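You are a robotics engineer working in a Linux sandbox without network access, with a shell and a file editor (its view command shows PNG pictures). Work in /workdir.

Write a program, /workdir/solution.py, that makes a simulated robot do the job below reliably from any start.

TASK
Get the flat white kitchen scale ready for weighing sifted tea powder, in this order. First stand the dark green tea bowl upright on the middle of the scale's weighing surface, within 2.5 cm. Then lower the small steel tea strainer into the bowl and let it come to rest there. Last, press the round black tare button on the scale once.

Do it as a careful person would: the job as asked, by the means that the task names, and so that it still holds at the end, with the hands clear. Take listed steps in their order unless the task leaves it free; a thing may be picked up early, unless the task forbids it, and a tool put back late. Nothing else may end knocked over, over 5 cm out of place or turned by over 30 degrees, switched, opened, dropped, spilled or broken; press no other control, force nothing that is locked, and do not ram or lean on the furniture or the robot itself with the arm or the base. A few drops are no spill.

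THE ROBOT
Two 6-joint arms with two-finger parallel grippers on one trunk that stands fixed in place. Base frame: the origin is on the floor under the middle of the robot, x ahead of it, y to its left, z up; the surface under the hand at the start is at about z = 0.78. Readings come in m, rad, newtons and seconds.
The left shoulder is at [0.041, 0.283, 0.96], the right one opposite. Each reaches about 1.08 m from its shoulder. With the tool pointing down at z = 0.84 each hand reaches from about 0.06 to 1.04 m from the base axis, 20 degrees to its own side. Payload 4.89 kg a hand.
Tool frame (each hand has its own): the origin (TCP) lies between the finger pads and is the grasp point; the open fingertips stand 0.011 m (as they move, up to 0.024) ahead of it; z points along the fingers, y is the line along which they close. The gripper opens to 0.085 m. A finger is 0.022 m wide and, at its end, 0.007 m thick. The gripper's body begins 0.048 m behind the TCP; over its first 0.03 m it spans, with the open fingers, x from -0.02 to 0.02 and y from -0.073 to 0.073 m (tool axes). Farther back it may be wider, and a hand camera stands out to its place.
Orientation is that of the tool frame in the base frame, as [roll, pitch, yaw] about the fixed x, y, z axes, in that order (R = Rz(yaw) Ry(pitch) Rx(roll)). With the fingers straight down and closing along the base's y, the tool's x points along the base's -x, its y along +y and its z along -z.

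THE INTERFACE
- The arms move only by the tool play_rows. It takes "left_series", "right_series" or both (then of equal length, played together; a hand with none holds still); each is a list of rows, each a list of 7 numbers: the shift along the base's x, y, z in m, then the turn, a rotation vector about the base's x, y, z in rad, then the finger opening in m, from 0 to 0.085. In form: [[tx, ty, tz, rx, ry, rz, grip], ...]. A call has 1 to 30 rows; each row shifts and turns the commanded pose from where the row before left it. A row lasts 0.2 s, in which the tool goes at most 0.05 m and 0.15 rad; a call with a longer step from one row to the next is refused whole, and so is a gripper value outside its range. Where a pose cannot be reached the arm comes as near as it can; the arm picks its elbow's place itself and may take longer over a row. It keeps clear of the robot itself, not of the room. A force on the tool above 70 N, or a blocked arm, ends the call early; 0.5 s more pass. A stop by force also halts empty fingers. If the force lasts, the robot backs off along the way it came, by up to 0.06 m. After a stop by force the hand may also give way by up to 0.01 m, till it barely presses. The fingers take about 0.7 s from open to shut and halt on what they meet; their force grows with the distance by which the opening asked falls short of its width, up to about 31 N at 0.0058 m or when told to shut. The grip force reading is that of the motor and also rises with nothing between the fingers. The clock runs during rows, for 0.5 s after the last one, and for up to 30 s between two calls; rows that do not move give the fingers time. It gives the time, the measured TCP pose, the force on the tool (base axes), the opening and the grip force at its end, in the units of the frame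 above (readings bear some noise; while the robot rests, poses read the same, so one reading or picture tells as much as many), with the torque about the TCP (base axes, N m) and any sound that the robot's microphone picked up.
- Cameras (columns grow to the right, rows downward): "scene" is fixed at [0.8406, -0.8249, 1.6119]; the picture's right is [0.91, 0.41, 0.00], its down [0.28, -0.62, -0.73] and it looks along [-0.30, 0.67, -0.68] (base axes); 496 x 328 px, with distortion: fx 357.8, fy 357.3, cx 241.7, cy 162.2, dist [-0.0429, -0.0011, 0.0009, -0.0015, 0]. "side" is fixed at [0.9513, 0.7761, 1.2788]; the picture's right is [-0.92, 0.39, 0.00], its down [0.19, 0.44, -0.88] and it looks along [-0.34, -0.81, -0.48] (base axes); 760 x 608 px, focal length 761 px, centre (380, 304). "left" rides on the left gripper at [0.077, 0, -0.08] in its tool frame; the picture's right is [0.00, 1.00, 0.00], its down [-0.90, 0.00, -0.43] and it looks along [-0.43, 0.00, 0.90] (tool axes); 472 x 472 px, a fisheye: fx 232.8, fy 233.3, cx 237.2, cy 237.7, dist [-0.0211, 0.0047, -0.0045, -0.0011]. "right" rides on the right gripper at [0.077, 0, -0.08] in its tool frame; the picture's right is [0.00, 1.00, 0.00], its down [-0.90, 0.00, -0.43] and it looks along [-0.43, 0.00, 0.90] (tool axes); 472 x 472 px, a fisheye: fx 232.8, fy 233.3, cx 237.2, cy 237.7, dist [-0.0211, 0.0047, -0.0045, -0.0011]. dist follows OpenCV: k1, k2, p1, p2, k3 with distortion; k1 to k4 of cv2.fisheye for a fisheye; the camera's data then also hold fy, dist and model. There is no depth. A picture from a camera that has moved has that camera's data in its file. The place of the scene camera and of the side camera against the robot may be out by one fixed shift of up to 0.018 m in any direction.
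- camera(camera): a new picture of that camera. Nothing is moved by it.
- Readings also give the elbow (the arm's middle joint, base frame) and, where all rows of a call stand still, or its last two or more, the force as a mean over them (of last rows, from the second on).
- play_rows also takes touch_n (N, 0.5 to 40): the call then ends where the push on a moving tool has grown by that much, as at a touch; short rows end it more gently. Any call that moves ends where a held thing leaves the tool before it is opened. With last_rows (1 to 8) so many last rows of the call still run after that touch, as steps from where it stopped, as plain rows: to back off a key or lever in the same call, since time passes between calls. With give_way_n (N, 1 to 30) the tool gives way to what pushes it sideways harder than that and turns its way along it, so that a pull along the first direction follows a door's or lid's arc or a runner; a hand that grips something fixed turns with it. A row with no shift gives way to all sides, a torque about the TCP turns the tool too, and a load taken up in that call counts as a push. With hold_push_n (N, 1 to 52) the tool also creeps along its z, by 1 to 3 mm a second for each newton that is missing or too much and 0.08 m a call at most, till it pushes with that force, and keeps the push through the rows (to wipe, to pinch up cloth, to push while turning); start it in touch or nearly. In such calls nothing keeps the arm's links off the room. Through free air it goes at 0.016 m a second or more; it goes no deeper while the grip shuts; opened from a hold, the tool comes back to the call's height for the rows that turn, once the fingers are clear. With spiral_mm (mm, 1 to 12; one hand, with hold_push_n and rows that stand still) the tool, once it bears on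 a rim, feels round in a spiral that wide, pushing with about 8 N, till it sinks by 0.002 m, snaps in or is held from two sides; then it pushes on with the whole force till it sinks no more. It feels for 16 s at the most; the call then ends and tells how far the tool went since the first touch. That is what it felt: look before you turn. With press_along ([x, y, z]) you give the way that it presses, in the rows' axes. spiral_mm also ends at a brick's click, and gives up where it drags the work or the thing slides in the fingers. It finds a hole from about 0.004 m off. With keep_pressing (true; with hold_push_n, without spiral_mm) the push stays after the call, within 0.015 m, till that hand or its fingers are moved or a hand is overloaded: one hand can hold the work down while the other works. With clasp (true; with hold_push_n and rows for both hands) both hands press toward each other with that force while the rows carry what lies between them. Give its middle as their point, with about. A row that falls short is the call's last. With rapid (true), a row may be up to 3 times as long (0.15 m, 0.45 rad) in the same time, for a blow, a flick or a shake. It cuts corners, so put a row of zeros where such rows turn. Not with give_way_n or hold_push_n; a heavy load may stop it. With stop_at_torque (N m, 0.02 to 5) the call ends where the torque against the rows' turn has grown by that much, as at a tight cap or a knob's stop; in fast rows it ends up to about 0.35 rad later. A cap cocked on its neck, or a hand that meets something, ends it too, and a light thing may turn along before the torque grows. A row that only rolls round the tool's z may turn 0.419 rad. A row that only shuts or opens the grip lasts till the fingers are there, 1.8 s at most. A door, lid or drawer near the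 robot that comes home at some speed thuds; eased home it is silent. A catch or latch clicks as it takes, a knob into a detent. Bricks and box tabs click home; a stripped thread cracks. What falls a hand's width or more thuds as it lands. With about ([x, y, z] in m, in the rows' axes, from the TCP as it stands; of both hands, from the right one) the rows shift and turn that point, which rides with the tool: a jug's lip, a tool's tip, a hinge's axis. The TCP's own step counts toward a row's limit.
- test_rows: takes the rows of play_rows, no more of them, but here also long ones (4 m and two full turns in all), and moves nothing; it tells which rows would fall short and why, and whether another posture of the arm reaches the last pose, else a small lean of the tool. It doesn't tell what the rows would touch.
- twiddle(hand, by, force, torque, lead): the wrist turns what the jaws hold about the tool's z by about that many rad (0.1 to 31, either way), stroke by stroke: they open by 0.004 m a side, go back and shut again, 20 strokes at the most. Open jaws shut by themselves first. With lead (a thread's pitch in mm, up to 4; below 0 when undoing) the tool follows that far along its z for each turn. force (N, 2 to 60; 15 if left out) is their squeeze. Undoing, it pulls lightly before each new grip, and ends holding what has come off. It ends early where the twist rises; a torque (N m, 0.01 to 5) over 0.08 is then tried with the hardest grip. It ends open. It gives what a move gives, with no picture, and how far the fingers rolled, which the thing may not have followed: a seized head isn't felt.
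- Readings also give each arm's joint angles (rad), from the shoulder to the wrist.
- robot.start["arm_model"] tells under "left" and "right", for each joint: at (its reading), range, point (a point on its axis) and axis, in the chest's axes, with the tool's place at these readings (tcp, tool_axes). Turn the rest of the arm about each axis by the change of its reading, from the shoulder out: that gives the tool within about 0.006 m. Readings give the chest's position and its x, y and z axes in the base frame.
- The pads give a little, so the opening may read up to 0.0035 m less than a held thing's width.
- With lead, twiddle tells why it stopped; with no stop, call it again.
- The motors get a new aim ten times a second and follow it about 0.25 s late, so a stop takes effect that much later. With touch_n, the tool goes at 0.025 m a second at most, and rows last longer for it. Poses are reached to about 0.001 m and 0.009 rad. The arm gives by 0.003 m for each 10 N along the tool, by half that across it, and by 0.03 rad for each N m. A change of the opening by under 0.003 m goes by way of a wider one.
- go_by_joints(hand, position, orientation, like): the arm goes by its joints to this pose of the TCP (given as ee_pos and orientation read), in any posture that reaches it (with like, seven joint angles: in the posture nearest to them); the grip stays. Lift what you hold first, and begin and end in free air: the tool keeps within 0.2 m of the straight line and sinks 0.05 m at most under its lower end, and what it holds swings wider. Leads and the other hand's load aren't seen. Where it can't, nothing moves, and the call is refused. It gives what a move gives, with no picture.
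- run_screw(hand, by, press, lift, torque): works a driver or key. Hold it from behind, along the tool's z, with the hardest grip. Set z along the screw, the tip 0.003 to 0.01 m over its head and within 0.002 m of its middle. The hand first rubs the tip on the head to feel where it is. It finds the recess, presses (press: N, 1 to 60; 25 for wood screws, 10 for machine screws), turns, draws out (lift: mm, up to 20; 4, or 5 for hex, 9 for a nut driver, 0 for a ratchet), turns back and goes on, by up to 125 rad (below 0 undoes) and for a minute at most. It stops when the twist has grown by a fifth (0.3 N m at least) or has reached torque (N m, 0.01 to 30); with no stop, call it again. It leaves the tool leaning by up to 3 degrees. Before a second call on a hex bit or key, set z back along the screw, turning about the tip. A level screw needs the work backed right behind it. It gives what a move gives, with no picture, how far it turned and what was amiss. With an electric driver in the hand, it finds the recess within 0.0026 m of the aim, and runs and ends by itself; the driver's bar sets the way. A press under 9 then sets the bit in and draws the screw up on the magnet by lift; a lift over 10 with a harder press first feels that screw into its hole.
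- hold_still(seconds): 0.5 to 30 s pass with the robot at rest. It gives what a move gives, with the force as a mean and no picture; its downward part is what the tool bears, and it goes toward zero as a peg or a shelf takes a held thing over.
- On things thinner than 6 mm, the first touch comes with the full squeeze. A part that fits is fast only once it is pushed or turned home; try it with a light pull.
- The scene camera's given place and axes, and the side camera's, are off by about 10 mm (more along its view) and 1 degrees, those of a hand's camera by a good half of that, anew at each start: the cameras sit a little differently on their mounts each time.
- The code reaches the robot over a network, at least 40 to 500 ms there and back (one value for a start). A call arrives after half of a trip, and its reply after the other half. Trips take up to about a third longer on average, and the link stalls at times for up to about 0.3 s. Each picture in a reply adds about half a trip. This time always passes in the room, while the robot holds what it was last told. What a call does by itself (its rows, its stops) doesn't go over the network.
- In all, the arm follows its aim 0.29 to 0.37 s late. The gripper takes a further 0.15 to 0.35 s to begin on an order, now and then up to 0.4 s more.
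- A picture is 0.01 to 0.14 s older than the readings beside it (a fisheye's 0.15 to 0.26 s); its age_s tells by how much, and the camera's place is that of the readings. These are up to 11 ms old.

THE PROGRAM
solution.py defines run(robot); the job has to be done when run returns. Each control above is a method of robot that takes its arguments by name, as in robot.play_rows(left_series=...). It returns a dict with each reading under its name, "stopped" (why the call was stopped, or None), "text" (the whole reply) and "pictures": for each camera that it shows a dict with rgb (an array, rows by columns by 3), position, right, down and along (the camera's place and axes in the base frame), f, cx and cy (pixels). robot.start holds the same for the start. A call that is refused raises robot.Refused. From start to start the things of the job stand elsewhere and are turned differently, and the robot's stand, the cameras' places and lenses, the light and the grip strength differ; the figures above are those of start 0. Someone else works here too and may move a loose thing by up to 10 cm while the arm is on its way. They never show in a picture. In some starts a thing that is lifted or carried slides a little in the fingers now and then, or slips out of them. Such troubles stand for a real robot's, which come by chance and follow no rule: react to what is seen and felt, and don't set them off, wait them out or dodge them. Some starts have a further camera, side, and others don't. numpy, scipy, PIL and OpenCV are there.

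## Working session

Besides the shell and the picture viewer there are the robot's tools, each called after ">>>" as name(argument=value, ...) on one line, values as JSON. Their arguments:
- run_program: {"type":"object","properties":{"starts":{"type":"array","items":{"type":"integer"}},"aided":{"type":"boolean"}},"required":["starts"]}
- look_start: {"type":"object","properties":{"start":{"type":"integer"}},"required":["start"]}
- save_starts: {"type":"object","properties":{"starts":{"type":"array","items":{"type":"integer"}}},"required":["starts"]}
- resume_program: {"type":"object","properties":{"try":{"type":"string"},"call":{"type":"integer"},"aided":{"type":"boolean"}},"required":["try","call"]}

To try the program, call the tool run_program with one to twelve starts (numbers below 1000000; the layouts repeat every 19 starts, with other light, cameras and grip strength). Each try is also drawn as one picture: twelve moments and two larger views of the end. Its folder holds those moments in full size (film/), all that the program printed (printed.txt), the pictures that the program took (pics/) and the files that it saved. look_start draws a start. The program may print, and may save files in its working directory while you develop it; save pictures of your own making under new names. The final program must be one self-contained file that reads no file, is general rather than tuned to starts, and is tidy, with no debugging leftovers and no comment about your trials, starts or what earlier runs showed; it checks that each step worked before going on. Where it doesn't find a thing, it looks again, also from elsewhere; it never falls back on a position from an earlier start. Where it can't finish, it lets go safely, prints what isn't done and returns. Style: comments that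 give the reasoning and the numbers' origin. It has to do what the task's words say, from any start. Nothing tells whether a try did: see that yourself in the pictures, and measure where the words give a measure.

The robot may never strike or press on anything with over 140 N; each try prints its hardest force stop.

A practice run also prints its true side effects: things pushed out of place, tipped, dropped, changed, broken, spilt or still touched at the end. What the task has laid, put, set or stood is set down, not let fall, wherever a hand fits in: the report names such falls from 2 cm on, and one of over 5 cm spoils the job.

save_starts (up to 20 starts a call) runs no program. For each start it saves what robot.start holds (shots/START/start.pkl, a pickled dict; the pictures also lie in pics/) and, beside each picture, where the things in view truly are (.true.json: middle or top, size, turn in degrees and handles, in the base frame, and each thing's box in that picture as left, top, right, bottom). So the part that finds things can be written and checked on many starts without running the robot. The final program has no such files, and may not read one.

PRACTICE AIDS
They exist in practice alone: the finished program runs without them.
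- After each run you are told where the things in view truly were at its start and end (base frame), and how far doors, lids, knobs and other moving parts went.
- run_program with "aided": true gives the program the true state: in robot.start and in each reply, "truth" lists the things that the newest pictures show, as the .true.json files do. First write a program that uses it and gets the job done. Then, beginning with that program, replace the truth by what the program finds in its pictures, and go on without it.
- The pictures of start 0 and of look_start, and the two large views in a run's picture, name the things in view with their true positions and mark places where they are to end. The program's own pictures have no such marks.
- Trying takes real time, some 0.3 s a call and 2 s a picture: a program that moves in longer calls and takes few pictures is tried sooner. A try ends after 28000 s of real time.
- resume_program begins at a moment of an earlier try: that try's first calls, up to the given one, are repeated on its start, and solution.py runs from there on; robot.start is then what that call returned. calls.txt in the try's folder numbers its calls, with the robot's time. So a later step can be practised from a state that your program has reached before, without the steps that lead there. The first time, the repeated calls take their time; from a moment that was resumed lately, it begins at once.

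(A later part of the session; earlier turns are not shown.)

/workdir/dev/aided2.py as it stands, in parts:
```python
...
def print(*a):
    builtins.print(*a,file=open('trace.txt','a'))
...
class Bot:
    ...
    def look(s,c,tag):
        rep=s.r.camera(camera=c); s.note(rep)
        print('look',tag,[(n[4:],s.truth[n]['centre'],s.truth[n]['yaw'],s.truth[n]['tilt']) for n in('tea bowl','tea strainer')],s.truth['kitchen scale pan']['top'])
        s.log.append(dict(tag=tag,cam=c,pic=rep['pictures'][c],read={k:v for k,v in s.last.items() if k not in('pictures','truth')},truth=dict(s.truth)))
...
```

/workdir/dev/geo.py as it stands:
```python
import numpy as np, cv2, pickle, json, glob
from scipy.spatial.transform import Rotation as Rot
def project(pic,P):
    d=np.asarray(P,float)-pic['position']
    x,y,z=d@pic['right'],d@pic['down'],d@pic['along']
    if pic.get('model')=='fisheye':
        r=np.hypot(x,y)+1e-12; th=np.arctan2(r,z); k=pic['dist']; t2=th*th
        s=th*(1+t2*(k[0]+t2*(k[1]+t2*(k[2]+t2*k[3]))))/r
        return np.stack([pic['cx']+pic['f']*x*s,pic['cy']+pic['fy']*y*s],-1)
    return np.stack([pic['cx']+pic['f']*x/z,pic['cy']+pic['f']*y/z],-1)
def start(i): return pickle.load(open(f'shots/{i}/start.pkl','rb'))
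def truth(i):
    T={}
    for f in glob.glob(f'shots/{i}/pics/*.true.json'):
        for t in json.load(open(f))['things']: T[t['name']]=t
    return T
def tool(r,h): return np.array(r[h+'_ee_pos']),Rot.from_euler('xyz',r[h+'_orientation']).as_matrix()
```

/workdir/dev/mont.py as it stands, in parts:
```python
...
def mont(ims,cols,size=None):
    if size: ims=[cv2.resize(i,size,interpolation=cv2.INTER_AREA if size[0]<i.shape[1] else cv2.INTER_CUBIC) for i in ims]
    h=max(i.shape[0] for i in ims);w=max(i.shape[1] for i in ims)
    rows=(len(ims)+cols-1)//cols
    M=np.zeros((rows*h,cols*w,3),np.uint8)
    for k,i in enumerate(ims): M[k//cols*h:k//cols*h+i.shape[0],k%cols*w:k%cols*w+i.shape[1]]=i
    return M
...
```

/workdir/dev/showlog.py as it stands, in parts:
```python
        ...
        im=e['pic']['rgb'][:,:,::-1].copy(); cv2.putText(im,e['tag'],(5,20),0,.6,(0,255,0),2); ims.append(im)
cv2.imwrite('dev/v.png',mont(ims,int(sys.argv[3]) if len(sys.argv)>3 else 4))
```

```bash
cd /workdir; echo == 0; sed -n 22,33p runs/004_start0/trace.txt | cut -c1-330; echo == 4;  sed -n 22,31p runs/004_start4/trace.txt | cut -c1-330; echo == 1; sed -n 4,14p runs/004_start1/trace.txt | cut -c1-300; echo == 8; sed -n 4,17p runs/004_start8/trace.txt | cut -c1-130; grep -h -o "stop stopped.*\|stop None {.\+}" runs/004*/trace.txt | sed 's/row [0-9]*/row N/g' | sort | uniq -c | cut -c1-300
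```

```text
== 0
look left_pan2 [('bowl', [0.699, -0.076, 0.828], -20.0, 0), ('strainer', [0.287, -0.505, 0.804], 76.0, 0)] [0.698, -0.08, 0.798]
left t 36.6 [0.6007, 0.4217, 1.1183] F [-0.4, 0.7, -0.4] T [-0.01, 0.01, -0.03] w 0.0851 0.1 stop None {}
right t 40.1 [0.2776, -0.5455, 0.9498] F [-0.4, 1.0, -0.3] T [-0.01, 0.02, 0.0] w 0.0852 0.0 stop None {}
look st1 [('bowl', [0.699, -0.076, 0.828], -20.0, 0), ('strainer', [0.287, -0.505, 0.804], 76.0, 0)] [0.698, -0.08, 0.798]
right t 41.7 [0.2758, -0.5439, 0.8696] F [-0.4, 0.2, 0.5] T [-0.02, -0.04, -0.02] w 0.0852 0.1 stop None {}
look st2 [('bowl', [0.699, -0.076, 0.828], -20.0, 0), ('strainer', [0.287, -0.505, 0.804], 76.0, 0)] [0.698, -0.08, 0.798]
right t 43.8 [0.2779, -0.5435, 0.8312] F [-1.0, -0.2, 0.3] T [0.01, -0.01, 0.0] w 0.045 0.0 stop None {}
right t 45.1 [0.2778, -0.5437, 0.823] F [0.3, 0.6, 0.6] T [0.03, 0.01, 0.0] w 0.045 0.1 stop None {'right hand out of reach, approached as far as the arm can': "row 3 (row 3: the arm would meet the robot's body; short by 0.005 m and 0.0 rad)"}
right t 47.1 [0.2778, -0.5436, 0.823] F [-0.6, -0.1, 0.2] T [-0.03, 0.03, -0.02] w 0.0 24.8 stop None {}
look grip_st [('bowl', [0.699, -0.076, 0.828], -20.0, 0), ('strainer', [0.287, -0.505, 0.804], 76.0, 0)] [0.698, -0.08, 0.798]
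right t 48.9 [0.278, -0.5424, 0.8629] F [0.2, 0.5, 0.3] T [0.0, -0.04, 0.0] w 0.0 25.3 stop None {}
look lift_st [('bowl', [0.699, -0.076, 0.828], -20.0, 0), ('strainer', [0.287, -0.505, 0.804], 76.0, 0)] [0.698, -0.08, 0.798]
== 4
look left_pan2 [('bowl', [0.698, -0.079, 0.828], -165.0, 0), ('strainer', [0.276, -0.368, 0.804], -61.0, 0)] [0.698, -0.08, 0.798]
left t 36.7 [0.5991, 0.4205, 1.1187] F [-0.3, -0.3, 0.2] T [0.01, 0.0, 0.0] w 0.0846 0.1 stop None {}
right t 40.8 [0.256, -0.3337, 0.9508] F [-0.6, 0.4, 0.0] T [-0.03, 0.02, 0.02] w 0.0851 0.1 stop None {}
look st1 [('bowl', [0.698, -0.079, 0.828], -165.0, 0), ('strainer', [0.276, -0.368, 0.804], -61.0, 0)] [0.698, -0.08, 0.798]
right t 42.7 [0.2572, -0.3331, 0.8701] F [0.0, -0.1, 0.3] T [-0.01, 0.01, -0.03] w 0.0851 0.2 stop None {}
look st2 [('bowl', [0.698, -0.079, 0.828], -165.0, 0), ('strainer', [0.276, -0.368, 0.804], -61.0, 0)] [0.698, -0.08, 0.798]
right t 44.7 [0.2573, -0.3331, 0.857] F [0.3, 0.0, 0.0] T [-0.01, 0.0, 0.02] w 0.045 0.0 stop None {'right hand out of reach, approached as far as the arm can': "row 1 (row 1: the arm would meet the robot's body; short by 0.008 m and 0.0 rad)"}
right t 45.9 [0.2573, -0.3331, 0.857] F [-0.5, 0.8, 0.1] T [-0.03, -0.02, 0.01] w 0.045 0.0 stop None {'right hand out of reach, approached as far as the arm can': "row 1 (row 1: the arm would meet the robot's body; short by 0.005 m and 0.0 rad)"}
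right t 48.0 [0.2573, -0.3331, 0.857] F [0.2, -0.5, -0.1] T [0.02, -0.04, 0.0] w 0.0 20.4 stop None {}
look grip_st [('bowl', [0.698, -0.079, 0.828], -165.0, 0), ('strainer', [0.276, -0.368, 0.804], -61.0, 0)] [0.698, -0.08, 0.798]
== 1
look over_bowl [('bowl', [0.9, 0.389, 0.81], 102.0, 0), ('strainer', [0.49, -0.37, 0.804], -145.0, 0)] [0.748, -0.03, 0.798]
left t 8.8 [0.9078, 0.4472, 0.8992] F [0.4, -0.1, -0.4] T [0.04, 0.03, 0.0] w 0.0852 0.0 stop None {}
look near_bowl [('bowl', [0.9, 0.389, 0.81], 102.0, 0), ('strainer', [0.49, -0.37, 0.804], -145.0, 0)] [0.748, -0.03, 0.798]
left t 11.0 [0.9099, 0.4448, 0.8896] F [-0.4, -0.3, 0.0] T [0.0, 0.0, 0.01] w 0.0399 0.1 stop None {}
left t 13.9 [0.9113, 0.4455, 0.8371] F [0.3, 0.2, -0.8] T [0.01, 0.02, -0.01] w 0.0399 0.2 stop None {}
left t 15.8 [0.9117, 0.4447, 0.8398] F [-1.6, -2.7, 3.1] T [-0.48, 0.13, -0.05] w 0.0062 28.0 stop None {}
look grip_bowl [('bowl', [0.9, 0.389, 0.81], 102.0, 2), ('strainer', [0.49, -0.37, 0.804], -145.0, 0)] [0.748, -0.03, 0.798]
left t 17.9 [0.9104, 0.4455, 0.9068] F [-0.8, 0.8, 0.1] T [0.0, -0.02, 0.0] w 0.0 22.7 stop None {}
look lift_bowl [('bowl', [0.91, 0.423, 0.81], 115.0, 0), ('strainer', [0.49, -0.37, 0.804], -145.0, 0)] [0.748, -0.03, 0.798]
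left t 19.1 [0.9103, 0.4456, 0.9057] F [-0.4, 0.8, -0.6] T [-0.06, 0.0, 0.02] w 0.0 21.9 stop stopped in row 1 (left hand): the held thing left the tool; the commanded pose is now the measured one {'stopped in row 1 (left hand)': 'the held thing left the tool; the commanded pose is now the measured 
left t 23.9 [0.7474, -0.0079, 0.9076] F [-0.2, -0.2, -0.6] T [0.03, -0.03, -0.04] w 0.0 22.4 stop None {}
== 8
look over_bowl [('bowl', [0.829, 0.348, 0.81], 136.0, 0), ('strainer', [0.352, -0.298, 0.804], -135.0, 0)] [0.748, -0.03, 0.798]
left t 6.8 [0.8392, 0.4033, 0.9009] F [0.7, -0.3, 0.1] T [0.01, -0.02, 0.01] w 0.085 0.1 stop None {}
look near_bowl [('bowl', [0.881, 0.318, 0.81], 135.0, 0), ('strainer', [0.352, -0.298, 0.804], -135.0, 0)] [0.748, -0.03, 0.798]
left t 8.9 [0.8914, 0.3757, 0.8894] F [0.0, 0.3, 0.0] T [0.03, -0.01, -0.01] w 0.0404 0.0 stop None {}
left t 11.7 [0.8908, 0.3749, 0.8374] F [-0.2, 0.0, -0.2] T [-0.01, -0.01, -0.03] w 0.0404 0.1 stop None {}
left t 13.7 [0.8908, 0.3738, 0.8409] F [-1.4, -2.2, 5.1] T [-0.62, 0.17, -0.1] w 0.0057 38.7 stop None {}
look grip_bowl [('bowl', [0.879, 0.318, 0.811], 116.0, 3), ('strainer', [0.352, -0.298, 0.804], -135.0, 0)] [0.748, -0.03, 0.798]
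left t 15.7 [0.891, 0.3753, 0.9063] F [-0.4, -0.4, -4.1] T [0.14, -0.03, -0.02] w 0.005 39.0 stop None {}
look lift_bowl [('bowl', [0.879, 0.32, 0.875], 116.0, 5), ('strainer', [0.352, -0.298, 0.804], -135.0, 0)] [0.748, -0.03, 0.798]
left t 18.2 [0.8492, 0.2252, 0.9071] F [-0.6, -1.2, -2.6] T [0.16, -0.02, 0.04] w 0.005 38.2 stop None {}
left t 20.7 [0.76, 0.0254, 0.9068] F [-0.5, 0.5, -2.7] T [0.16, 0.0, 0.01] w 0.005 37.9 stop None {}
look over_pan [('bowl', [0.748, -0.029, 0.875], 116.0, 5), ('strainer', [0.352, -0.298, 0.804], -135.0, 0)] [0.748, -0.03, 0.798]
left t 24.6 [0.7605, 0.0251, 0.8614] F [-0.5, 0.3, -1.1] T [0.02, 0.0, -0.01] w 0.005 38.3 stop stopped in row 15 (left hand): the
look on_pan [('bowl', [0.749, -0.03, 0.829], 116.0, 5), ('strainer', [0.352, -0.298, 0.804], -135.0, 0)] [0.748, -0.03, 0.798]
      8 stop None {'a touch in row N; it went on from row N': '', 'heard': 'click'}
      1 stop None {'left hand out of reach, approached as far as the arm can': 'row N (row N: joint 3 at its end (1 is at the shoulder); short by 0.023 m and 0.0 rad)'}
      2 stop None {'right hand out of reach, approached as far as the arm can': "row N (row N: the arm would meet the robot's body; short by 0.005 m and 0.0 rad)"}
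      1 stop None {'right hand out of reach, approached as far as the arm can': "row N (row N: the arm would meet the robot's body; short by 0.008 m and 0.0 rad)"}
      1 stop None {'right hand out of reach, approached as far as the arm can': 'row N (row N: joint 3 at its end (1 is at the shoulder); short by 0.01 m and 0.035 rad)'}
      1 stop None {'right hand out of reach, approached as far as the arm can': 'row N (row N: joint 3 at its end (1 is at the shoulder); short by 0.026 m and 0.0 rad)'}
      1 stop None {'right hand out of reach, approached as far as the arm can': 'row N (row N: joint 3 at its end (1 is at the shoulder); short by 0.027 m and 0.0 rad)'}
      7 stop stopped in row N (left hand): the force on the tool changed by as much as was asked; the commanded pose now lies on the row's line, as far along as the tool got {'stopped in row N (left hand)': "the force on the tool changed by as much as was asked; the commanded pose now lies on the ro
      1 stop stopped in row N (left hand): the held thing left the tool; the commanded pose is now the measured one {'stopped in row N (left hand)': 'the held thing left the tool; the commanded pose is now the measured one'}
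      6 stop stopped in row N (right hand): the force on the tool changed by as much as was asked; the commanded pose now lies on the row's line, as far along as the tool got {'stopped in row N (right hand)': "the force on the tool changed by as much as was asked; the commanded pose now lies on the 
```

```bash
cd /workdir; mkdir -p src; cat > src/a_view.py <<'E'
import cv2
import numpy as np
from scipy import ndimage, optimize
from scipy.spatial.transform import Rotation

TABLE_Z = 0.78
UP = np.array([0.0, 0.0, 1.0])
OPEN = 0.085
PAD_HALF = 0.011
PAD_THICK = 0.007
TIP_OPEN = 0.011


def heading(angle):
    """Level unit vector(s) at this angle from the base's x axis."""
    return np.stack([np.cos(angle), np.sin(angle), np.zeros_like(angle, float)], -1)


def at_height(point, z):
    return np.array([point[0], point[1], z])


def unit(vectors):
    return vectors / (np.linalg.norm(vectors, axis=-1, keepdims=True) + 1e-12)


def sample(image, pixels):
    """Bilinear values of a float32 image at an array of (column, row) places."""
    places = np.clip(pixels, -1e4, 1e4).astype(np.float32)
    grid = places.reshape(-1, places.shape[-2], 2)
    values = cv2.remap(image, grid, None, cv2.INTER_LINEAR)
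    return values.reshape(places.shape[:-1] + image.shape[2:])


def blur(image, sigma):
    return cv2.GaussianBlur(image.astype(np.float32), (0, 0), sigma)


class View:
    """One picture of a hand camera, with the geometry to look up points of the room in it."""

    def __init__(self, picture, mount_error=np.zeros(6)):
        self.picture = picture
        self.rgb = picture["rgb"].astype(np.float32)
        self.correct(mount_error)
        red, green, blue = np.moveaxis(np.log(blur(self.rgb, 0.6) + 12), -1, 0)
        self.light = (red + green + blue) / 3
        self.warmth = red - blue
        self.redness = red - green

    def correct(self, mount_error):
        """Shift (m) and turn (rad) the camera from its stated place, in its own axes."""
        axes = np.column_stack([self.picture[name] for name in ("right", "down", "along")])
        self.position = self.picture["position"] + axes @ mount_error[:3]
        self.axes = axes @ Rotation.from_rotvec(mount_error[3:]).as_matrix()

    def project(self, points):
        """Pixels of points of the base frame, by OpenCV's lens models."""
        lens = self.picture
        x, y, z = np.moveaxis((points - self.position) @ self.axes, -1, 0)
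        if lens.get("model") == "fisheye":
            radius = np.hypot(x, y) + 1e-12
            angle = np.minimum(np.arctan2(radius, z), 1.5)
            gain = angle * np.polyval([*lens["dist"][::-1], 1], angle**2) / radius
            x, y = x * gain, y * gain
        else:
            k1, k2, p1, p2, k3 = lens.get("dist", np.zeros(5))
            x, y = np.clip(np.array([x, y]) / np.maximum(z, 1e-3), -2, 2)
            r2 = x * x + y * y
            gain = np.polyval([k3, k2, k1, 1], r2)
            x, y = (x * gain + 2 * p1 * x * y + p2 * (r2 + 2 * x * x),
                    y * gain + 2 * p2 * x * y + p1 * (r2 + 2 * y * y))
        return np.stack([lens["cx"] + lens["f"] * x, lens["cy"] + lens.get("fy", lens["f"]) * y], -1)


def pad_outline():
    """Points on the open pads' outline as the hand camera sees it, and points just outside."""
    inner, outer = OPEN / 2, OPEN / 2 + PAD_THICK
    edges = [  # from, to, the way out of the pad, number of points (tool frame)
        ((PAD_HALF, outer, 0.002), (PAD_HALF, outer, TIP_OPEN), (0, 1, 0), 4),
        ((PAD_HALF, outer, TIP_OPEN), (PAD_HALF, inner, TIP_OPEN), (0, 0, 1), 6),
        ((PAD_HALF, inner, TIP_OPEN), (-PAD_HALF, inner, TIP_OPEN), (0, -1, 0), 8),
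        ((-PAD_HALF, inner, TIP_OPEN), (-PAD_HALF, inner, -0.022), (0, -1, 0), 12),
    ]
    points, along, outward = [], [], []
    for mirror in (np.array([1, 1, 1]), np.array([1, -1, 1])):
        for start, end, way_out, count in edges:
            points.extend(np.linspace(start, end, count + 2)[1:-1] * mirror)
            along.extend([unit(np.subtract(end, start)) * mirror] * count)
            outward.extend([way_out * mirror] * count)
    return np.array(points), np.array(along), np.array(outward)


def normals_in(view, points, along, outward):
    """Pixels of an outline and its unit normals in the picture, which point out of the shape."""
    pixels = view.project(points)
    tangents = unit(view.project(points + 1e-3 * along) - pixels)
    normals = tangents[..., ::-1] * [1, -1]
    side = np.sum(normals * (view.project(points + 1e-3 * outward) - pixels), -1, keepdims=True)
    return pixels, normals * np.sign(side)


def find_mount_error(picture, tool_position, tool_rotation):
    view = View(picture)
    points, along, outward = (tool_rotation.apply(part) for part in pad_outline())
    points = points + tool_position
    normals = normals_in(view, points, along, outward)[1]

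    def contrast(pixels):
        step = sample(view.light, pixels + 1.5 * normals) - sample(view.light, pixels - 1.5 * normals)
        return np.clip(step / 0.5, -1, 1).mean(-1)

    across, depth = np.arange(-0.014, 0.0141, 0.001), np.arange(-0.02, 0.0201, 0.002)
    shifts = np.stack(np.meshgrid(across, across, depth), -1).reshape(-1, 3)
    scores = contrast(view.project(points - (shifts @ view.axes.T)[:, None]))
    error = np.r_[shifts[np.argmax(scores)], 0, 0, 0]
    spread = np.array([0.005, 0.005, 0.008, 0.009, 0.009, 0.009])
    grey = blur(view.rgb.mean(-1), 0.6)
    offsets = np.arange(-3, 3.1, 0.25)
    for _ in range(2):
        view.correct(error)
        line = view.project(points)[:, None] + offsets[:, None] * normals[:, None]
        rise = sample(grey, line + normals[:, None]) - sample(grey, line - normals[:, None])
        seen = line[np.arange(len(line)), rise.argmax(1)]

        def misfit(trial):
            view.correct(trial)
            return np.r_[np.sum((view.project(points) - seen) * normals, -1), 2*trial / spread]

        error = optimize.least_squares(misfit, error, loss="soft_l1", x_scale=spread).x
    view.correct(error)
    return error, float(contrast(view.project(points)))
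E
cat > dev/t_cal.py <<'E'
import sys; sys.path[:0]=['dev','src']
from geo import start,truth; from a_view import *
res=[]
for i in range(38):
    s=start(i); T=truth(i)
    for h in('right','left'):
        pic=s['pictures'][h]
        e,q=find_mount_error(pic,np.array(s[h+'_ee_pos']),Rotation.from_euler('xyz',s[h+'_orientation']))
        out=[]
        for err in(np.zeros(6),e):
            v=View(pic,err); b=np.array(T['kitchen scale tare button']['handles'][0])
            g=np.arange(-.022,.0221,.0005); X,Y=np.meshgrid(g,g); P=b+np.stack([X,Y,0*X],-1)
            im=sample(v.rgb[...,0].copy(),v.project(P)); im=blur(im,9); k=np.unravel_index(im.argmin(),im.shape); out+=[X[k],Y[k]]
        if h=='right': res.append(out)
        if i<6 or q<.9: print(i,h,np.round(e*1000,1),round(q,2),np.round(np.array(out)*1000,1))
res=np.array(res)*1000; print(res.mean(0),res.std(0),abs(res).max(0))
E
time python3 dev/t_cal.py
```

```text
0 right [-4.7  1.7 -9.1  1.9 -2.6 -2.9] 1.0 [-0.5  7.  -0.5  2.5]
0 left [5.4 1.4 3.2 2.4 1.6 2.3] 0.99 [-5.  -4.5 -5.   4.5]
1 right [-0.6 -1.5 -5.7  3.1  0.9  1.5] 0.94 [ 2.5 -1.  -1.  -0.5]
1 left [ 4.5 -1.9  5.8  6.2  1.6  1.8] 0.96 [-2.  -6.5 -9.   6.5]
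2 right [  1.5   0.  -14.    2.2   1.2  -0.4] 1.0 [-4.  -8.  -4.  -6.5]
2 left [-1.2 -2.9  1.5  4.1  0.4  1.2] 0.98 [ -3.5   3.  -10.    6. ]
3 right [ -6.9   3.4 -12.    1.4  -0.3   0.9] 1.0 [-5.   5.  -4.  -0.5]
3 left [0.9 4.1 0.  2.9 1.1 5.2] 0.93 [-4.5  9.  -3.5 10.5]
4 right [-4.1  7.   7.3  3.9 -0.5  3.6] 0.96 [-18.    6.5  -6.5   3. ]
4 left [-0.1  0.7  8.3  2.5  3.5 12.4] 0.94 [ -0.5 -11.   -5.5   1. ]
5 right [-0.1 -5.2 -5.   3.6  1.4  5.5] 0.93 [ 4.   2.  -3.5  3. ]
5 left [ 4.3 -1.2  1.   3.6  2.8  3.4] 1.0 [ 0.5 -3.  -4.   7. ]
11 left [ 4.2  1.6 13.8  4.5  1.7 -2. ] 0.84 [ -8.  -13.5  -2.5   4. ]
17 right [-1.2 -1.7 -1.8  2.3 -2.2  2.6] 0.83 [ 1.   4.5 -2.   3. ]
22 right [ 1.5 -4.4 -6.5  2.9  1.3  3.3] 0.8 [ 1.  -1.5 -5.5  2.5]
22 left [ 3.2 -9.5 11.7  1.9  8.   1.3] 0.83 [  6. -18.   1.  15.]
23 left [ 4.  -6.7 13.6  5.3  2.3  1.4] 0.9 [  3.5 -13.   -6.5   9.5]
35 right [-0.6  4.5 -1.   1.8 -1.3 -7.3] 0.77 [-7.   0.5 -4.5 -0.5]
36 right [ 5.8 -1.2 -5.8  2.4  0.7 -4.2] 0.89 [-2.  -5.  -5.5  1.5]
[-2.51315789  0.09210526 -3.75        0.19736842] [4.48460355 3.48843062 1.93224031 2.14457539] [18.   8.   7.5  6.5]
real	0m7.221s
user	0m6.383s
sys	0m1.180s
```

```bash
cd /workdir; cat > dev/t_cal2.py <<'E'
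import sys; sys.path[:0]=['dev','src']
from geo import start,truth; from a_view import *
D=[]
P0,A0,O0=pad_outline()
for i in range(38):
    s=start(i); T=truth(i)
    for h in('right','left'):
        pic=s['pictures'][h]; p=np.array(s[h+'_ee_pos']); R=Rotation.from_euler('xyz',s[h+'_orientation'])
        e,q=find_mount_error(pic,p,R); v=View(pic,e)
        px,n=normals_in(v,R.apply(P0)+p,R.apply(A0),R.apply(O0))
        grey=blur(v.rgb.mean(-1),.6); off=np.arange(-3,3.1,.1)
        line=px[:,None]+off[:,None]*n[:,None]
        rise=sample(grey,line+n[:,None])-sample(grey,line-n[:,None]); seen=line[np.arange(len(line)),rise.argmax(1)]
        b=np.array(T['kitchen scale tare button']['handles'][0])-[0,0,.001]
        g=np.arange(-.022,.0221,.0005); X,Y=np.meshgrid(g,g); P=b+np.stack([X,Y,0*X],-1)
        im=sample(v.rgb[...,0].copy(),v.project(P)); im=cv2.morphologyEx(im,cv2.MORPH_OPEN,np.ones((15,15))); im2=blur(im,9); k=np.unravel_index(im2.argmin(),im.shape)
        D.append((v,p,R,n,seen,b,v.project(P[k]),h,e,off[rise.argmax(1)]))
print('mean err',np.mean([d[8] for d in D],0)*1000,np.std([d[8] for d in D],0)*1000)
print('resid',np.round(np.median([d[9] for d in D],0),1))
spread=np.array([.004,.004,.008,.006,.006,.006])
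def model(m):
    P=P0.copy()
    P[:,0]=np.interp(P0[:,0],[-.011,.011],[-.011-m[0],.011+m[0]])
    P[:,1]=np.sign(P0[:,1])*np.interp(abs(P0[:,1]),[.0425,.0495],[.0425+m[1],.0495+m[2]])
    P[:,2]+=m[3]; return P
def res(x):
    P=model(x[:5]); out=[]
    for k,(v,p,R,n,seen,b,bp,h,e,_) in enumerate(D):
        t=x[5+6*k:11+6*k]; v.correct(t)
        out.append(np.r_[(np.sum((v.project(R.apply(P)+p)-seen)*n,-1)+x[4]*1000)/.5,t/spread,(v.project(b)-bp)/.5*(h=='right')])
    return np.concatenate(out)
import scipy.sparse as sp
N=68; S=sp.hstack([np.ones((N*len(D),5)),sp.block_diag([np.ones((N,6))]*len(D))])
r=optimize.least_squares(res,np.r_[np.zeros(5),np.concatenate([d[8] for d in D])],jac_sparsity=S,x_scale=.003,loss='soft_l1',max_nfev=60)
print(r.x[:5]*1000); E=r.x[5:].reshape(-1,6)*1000; print(E[::2].mean(0),E[::2].std(0),E[1::2].mean(0),E[1::2].std(0))
F=r.fun.reshape(-1,N); print(np.round(np.median(F,0)*.5,1)); print(F[::2,-2:].mean(0),F[::2,-2:].std(0))
E
time python3 dev/t_cal2.py
```

```text
mean err [0.05647794 0.03814443 1.56956359 3.34201264 0.60436726 0.20932032] [3.20790795 3.16150578 7.66370419 1.49064372 1.938517   4.65946488]
resid [-0.1 -0.1  0.  -0.1 -0.8 -0.8 -0.8 -0.8 -0.9 -0.9  1.3  1.3  1.4  1.4
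  1.3  1.3  0.9  0.1 -0.9 -0.8 -0.8 -0.8 -0.9 -0.8 -0.8 -0.9 -0.9 -1.
 -1.  -0.9 -0.1 -0.1 -0.1 -0.2 -0.7 -0.8 -0.8 -0.9 -0.9 -0.8  1.2  1.3
  1.2  1.2  1.2  1.1  0.8 -0.  -0.9 -0.9 -0.9 -0.8 -0.9 -0.8 -0.8 -0.8
 -0.8 -0.7 -0.8 -0.7]
[-1.21620672e+00 -1.75810938e+00  1.73985303e-03 -1.20324723e+00
 -1.17682005e+00]
[-0.17450654  1.88245179  0.46986645  0.38984508  1.76923298 -1.0679261 ] [2.61983931 2.96672929 8.21516948 4.87985053 5.48015532 5.81509545] [-0.15218137  1.74728495  3.98656722  1.59104549  3.01731872  0.831838  ] [3.53503983 3.04682079 6.50720899 3.40678861 4.80672906 6.32918669]
[-0.  -0.  -0.1 -0.   0.1  0.  -0.   0.   0.1 -0.1 -0.1 -0.1 -0.2 -0.2
 -0.1 -0.2  0.1  1.   0.  -0.  -0.1 -0.1  0.  -0.   0.   0.   0.   0.1
  0.1  0.1 -0.  -0.   0.   0.1 -0.1  0.  -0.   0.   0.  -0.1 -0.1 -0.1
 -0.1 -0.1 -0.1 -0.1  0.2  1.  -0.   0.   0.  -0.   0.1 -0.  -0.  -0.1
 -0.  -0.   0.1 -0.   0.   0.2  0.2  0.1  0.2  0.   0.   0. ]
[0.00139272 0.11773268] [0.45555379 0.43801563]
real	0m12.051s
user	0m11.230s
sys	0m1.342s
```

```bash
cd /workdir; python3 - <<'E'
s=open('dev/t_cal2.py').read()
a=s.index('def model'); b=s.index('def res')
s=s[:a]+'''C0=np.array([[.011,.0495,.002],[.011,.0495,.011],[.011,.0425,.011],[-.011,.0425,.011],[-.011,.0425,-.022]])
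def model(m):
    C=C0+m.reshape(5,3)
    P=np.concatenate([np.linspace(C[i],C[i+1],n+2)[1:-1] for i,n in enumerate((4,6,8,12))])
    return np.r_[P,P*[1,-1,1]]
'''+s[b:]
s=s.replace('x[:5]','x[:15]').replace('x[5+6*k:11+6*k]','x[15+6*k:21+6*k]').replace('+x[4]*1000','').replace('np.concatenate(out)','np.concatenate(out+[x[:15]/.001])').replace('len(D),5)','len(D),15)').replace('np.zeros(5)','np.zeros(15)').replace('r.x[5:]','r.x[15:]').replace('jac_sparsity=S','jac_sparsity=sp.vstack([S,sp.eye(15,S.shape[1])])').replace('r.fun.reshape','r.fun[:-15].reshape').replace('print(r.x[:15]*1000)','print(np.round(C0+r.x[:15].reshape(5,3),4))')
open('dev/t_cal3.py','w').write(s)
E
python3 dev/t_cal3.py | tail -13
```

```text
 -0.8 -0.7 -0.8 -0.7]
[[ 0.0111  0.0483  0.002 ]
 [ 0.0101  0.049   0.0094]
 [ 0.0085  0.0419  0.0114]
 [-0.011   0.0423  0.0111]
 [-0.0106  0.0421 -0.0227]]
[-0.17846891  1.05391795  0.2774036  -1.69579231  1.77547351 -1.07787822] [2.71734042 3.01630826 8.25259782 4.89978412 5.4788988  5.77837195] [-0.15550342  0.9279395   3.82418425 -0.60355188  3.01254556  0.80061533] [3.75197496 3.12743577 6.58354734 3.15499744 4.37254277 6.33919815]
[ 0.   0.  -0.1 -0.   0.1  0.   0.  -0.   0.  -0.1  0.2  0.  -0.1 -0.2
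 -0.2 -0.3 -0.1  0.7  0.  -0.  -0.  -0.   0.  -0.   0.   0.   0.   0.1
  0.   0.1  0.1  0.   0.   0.  -0.1  0.   0.   0.  -0.  -0.1  0.2  0.1
  0.  -0.1 -0.2 -0.3 -0.   0.7  0.   0.   0.1 -0.   0.1 -0.  -0.  -0.1
 -0.  -0.1  0.1 -0.   0.   0.1  0.2 -0.1  0.1  0.1  0.   0. ]
[-0.01014801  0.12702681] [0.48720962 0.39927335]
```

```bash
cd /workdir; python3 - <<'E'
s=open('src/a_view.py').read()
a=s.index('def pad_outline'); b=s.index('def normals_in')
s=s[:a]+'''PAD_CORNERS = np.array([[0.0111, 0.0483, 0.0020], [0.0101, 0.0490, 0.0094], [0.0085, 0.0419, 0.0114],
                        [-0.0110, 0.0423, 0.0111], [-0.0106, 0.0421, -0.0227]])


def pad_outline():
    """Points on both open pads' outline, with the way along it and the way out of the pad."""
    ways_out = np.array([[0, 1, 0], [0, 0, 1], [0, -1, 0], [0, -1, 0]])
    rows = [(point * mirror, unit(end - start) * mirror, way_out * mirror)
            for mirror in ([1, 1, 1], [1, -1, 1])
            for start, end, way_out, count in zip(PAD_CORNERS, PAD_CORNERS[1:], ways_out, (4, 6, 8, 12))
            for point in np.linspace(start, end, count + 2)[1:-1]]
    return np.moveaxis(np.array(rows), 1, 0)


'''+s[b:]
open('src/a_view.py','w').write(s)
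E
python3 dev/t_cal.py | tail -1
cat > dev/data.py <<'E'
import sys,glob,pickle,os,re; sys.path[:0]=['dev','src']
from geo import start,truth; from mont import mont
import numpy as np, cv2
from scipy.spatial.transform import Rotation
def entries(pattern='runs/00[24]_*',starts=range(38)):
    for i in starts:
        s=start(i)
        for h in('right','left'): yield dict(tag='start',cam=h,pic=s['pictures'][h],read=s,truth=truth(i),start=i)
    for d in sorted(glob.glob(pattern)):
        i=int(d.split('start')[1])
        for e in pickle.load(open(d+'/log.pkl','rb')):
            if e['cam'] in('left','right'): yield dict(e,start=i)
_c=pickle.load(open('dev/mounts.pkl','rb')) if os.path.exists('dev/mounts.pkl') else {}
def toolpose(r,h): return np.array(r[h+'_ee_pos']),Rotation.from_euler('xyz',r[h+'_orientation'])
def mount(e):
    if 'mount' in e: return e['mount']
    k=(e['start'],e['cam'])
    if k not in _c:
        from a_view import find_mount_error
        s=start(k[0]); _c[k]=find_mount_error(s['pictures'][k[1]],*toolpose(s,k[1]))[0]; pickle.dump(_c,open('dev/mounts.pkl','wb'))
    return _c[k]
E
cat > dev/t_st.py <<'E'
from data import *; from a_view import *
ims=[];acc={}
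for e in entries():
    mount(e)
    if e['tag'] in('st1','st2','grip_st','over_st'):
        v=View(e['pic'],mount(e)); t=e['truth']['tea strainer']
        R=Rotation.from_euler('z',t['yaw'],degrees=True)*Rotation.from_euler('y',-14,degrees=True)
        X,Y=np.meshgrid(np.arange(-.07,.15,.0004),np.arange(-.045,.045,.0004))
        P=R.apply(np.stack([X,Y,0*X],-1).reshape(-1,3)).reshape(*X.shape,3)+t['handles'][0]
        im=sample(v.rgb,v.project(P))[:,:,::-1].astype(np.uint8).copy()
        for x in np.arange(-.07,.15,.01): cv2.line(im,(round((x+.07)/.0004),0),(round((x+.07)/.0004),14 if abs(x)<.001 or abs(x-.1)<.001 else 6),(0,0,0))
        cv2.putText(im,f"{e['start']} {e['tag']}",(5,215),0,.5,(0,0,0),1)
        if e['tag']!='st1': ims.append(im)
cv2.imwrite('dev/v.png',mont(ims[:21],3))
E
python3 dev/t_st.py
```

```text
[-2.51315789  0.09210526 -1.09210526  0.31578947] [4.48460355 3.48843062 1.92919148 2.06926459] [18.  8.  5.  6.]
```

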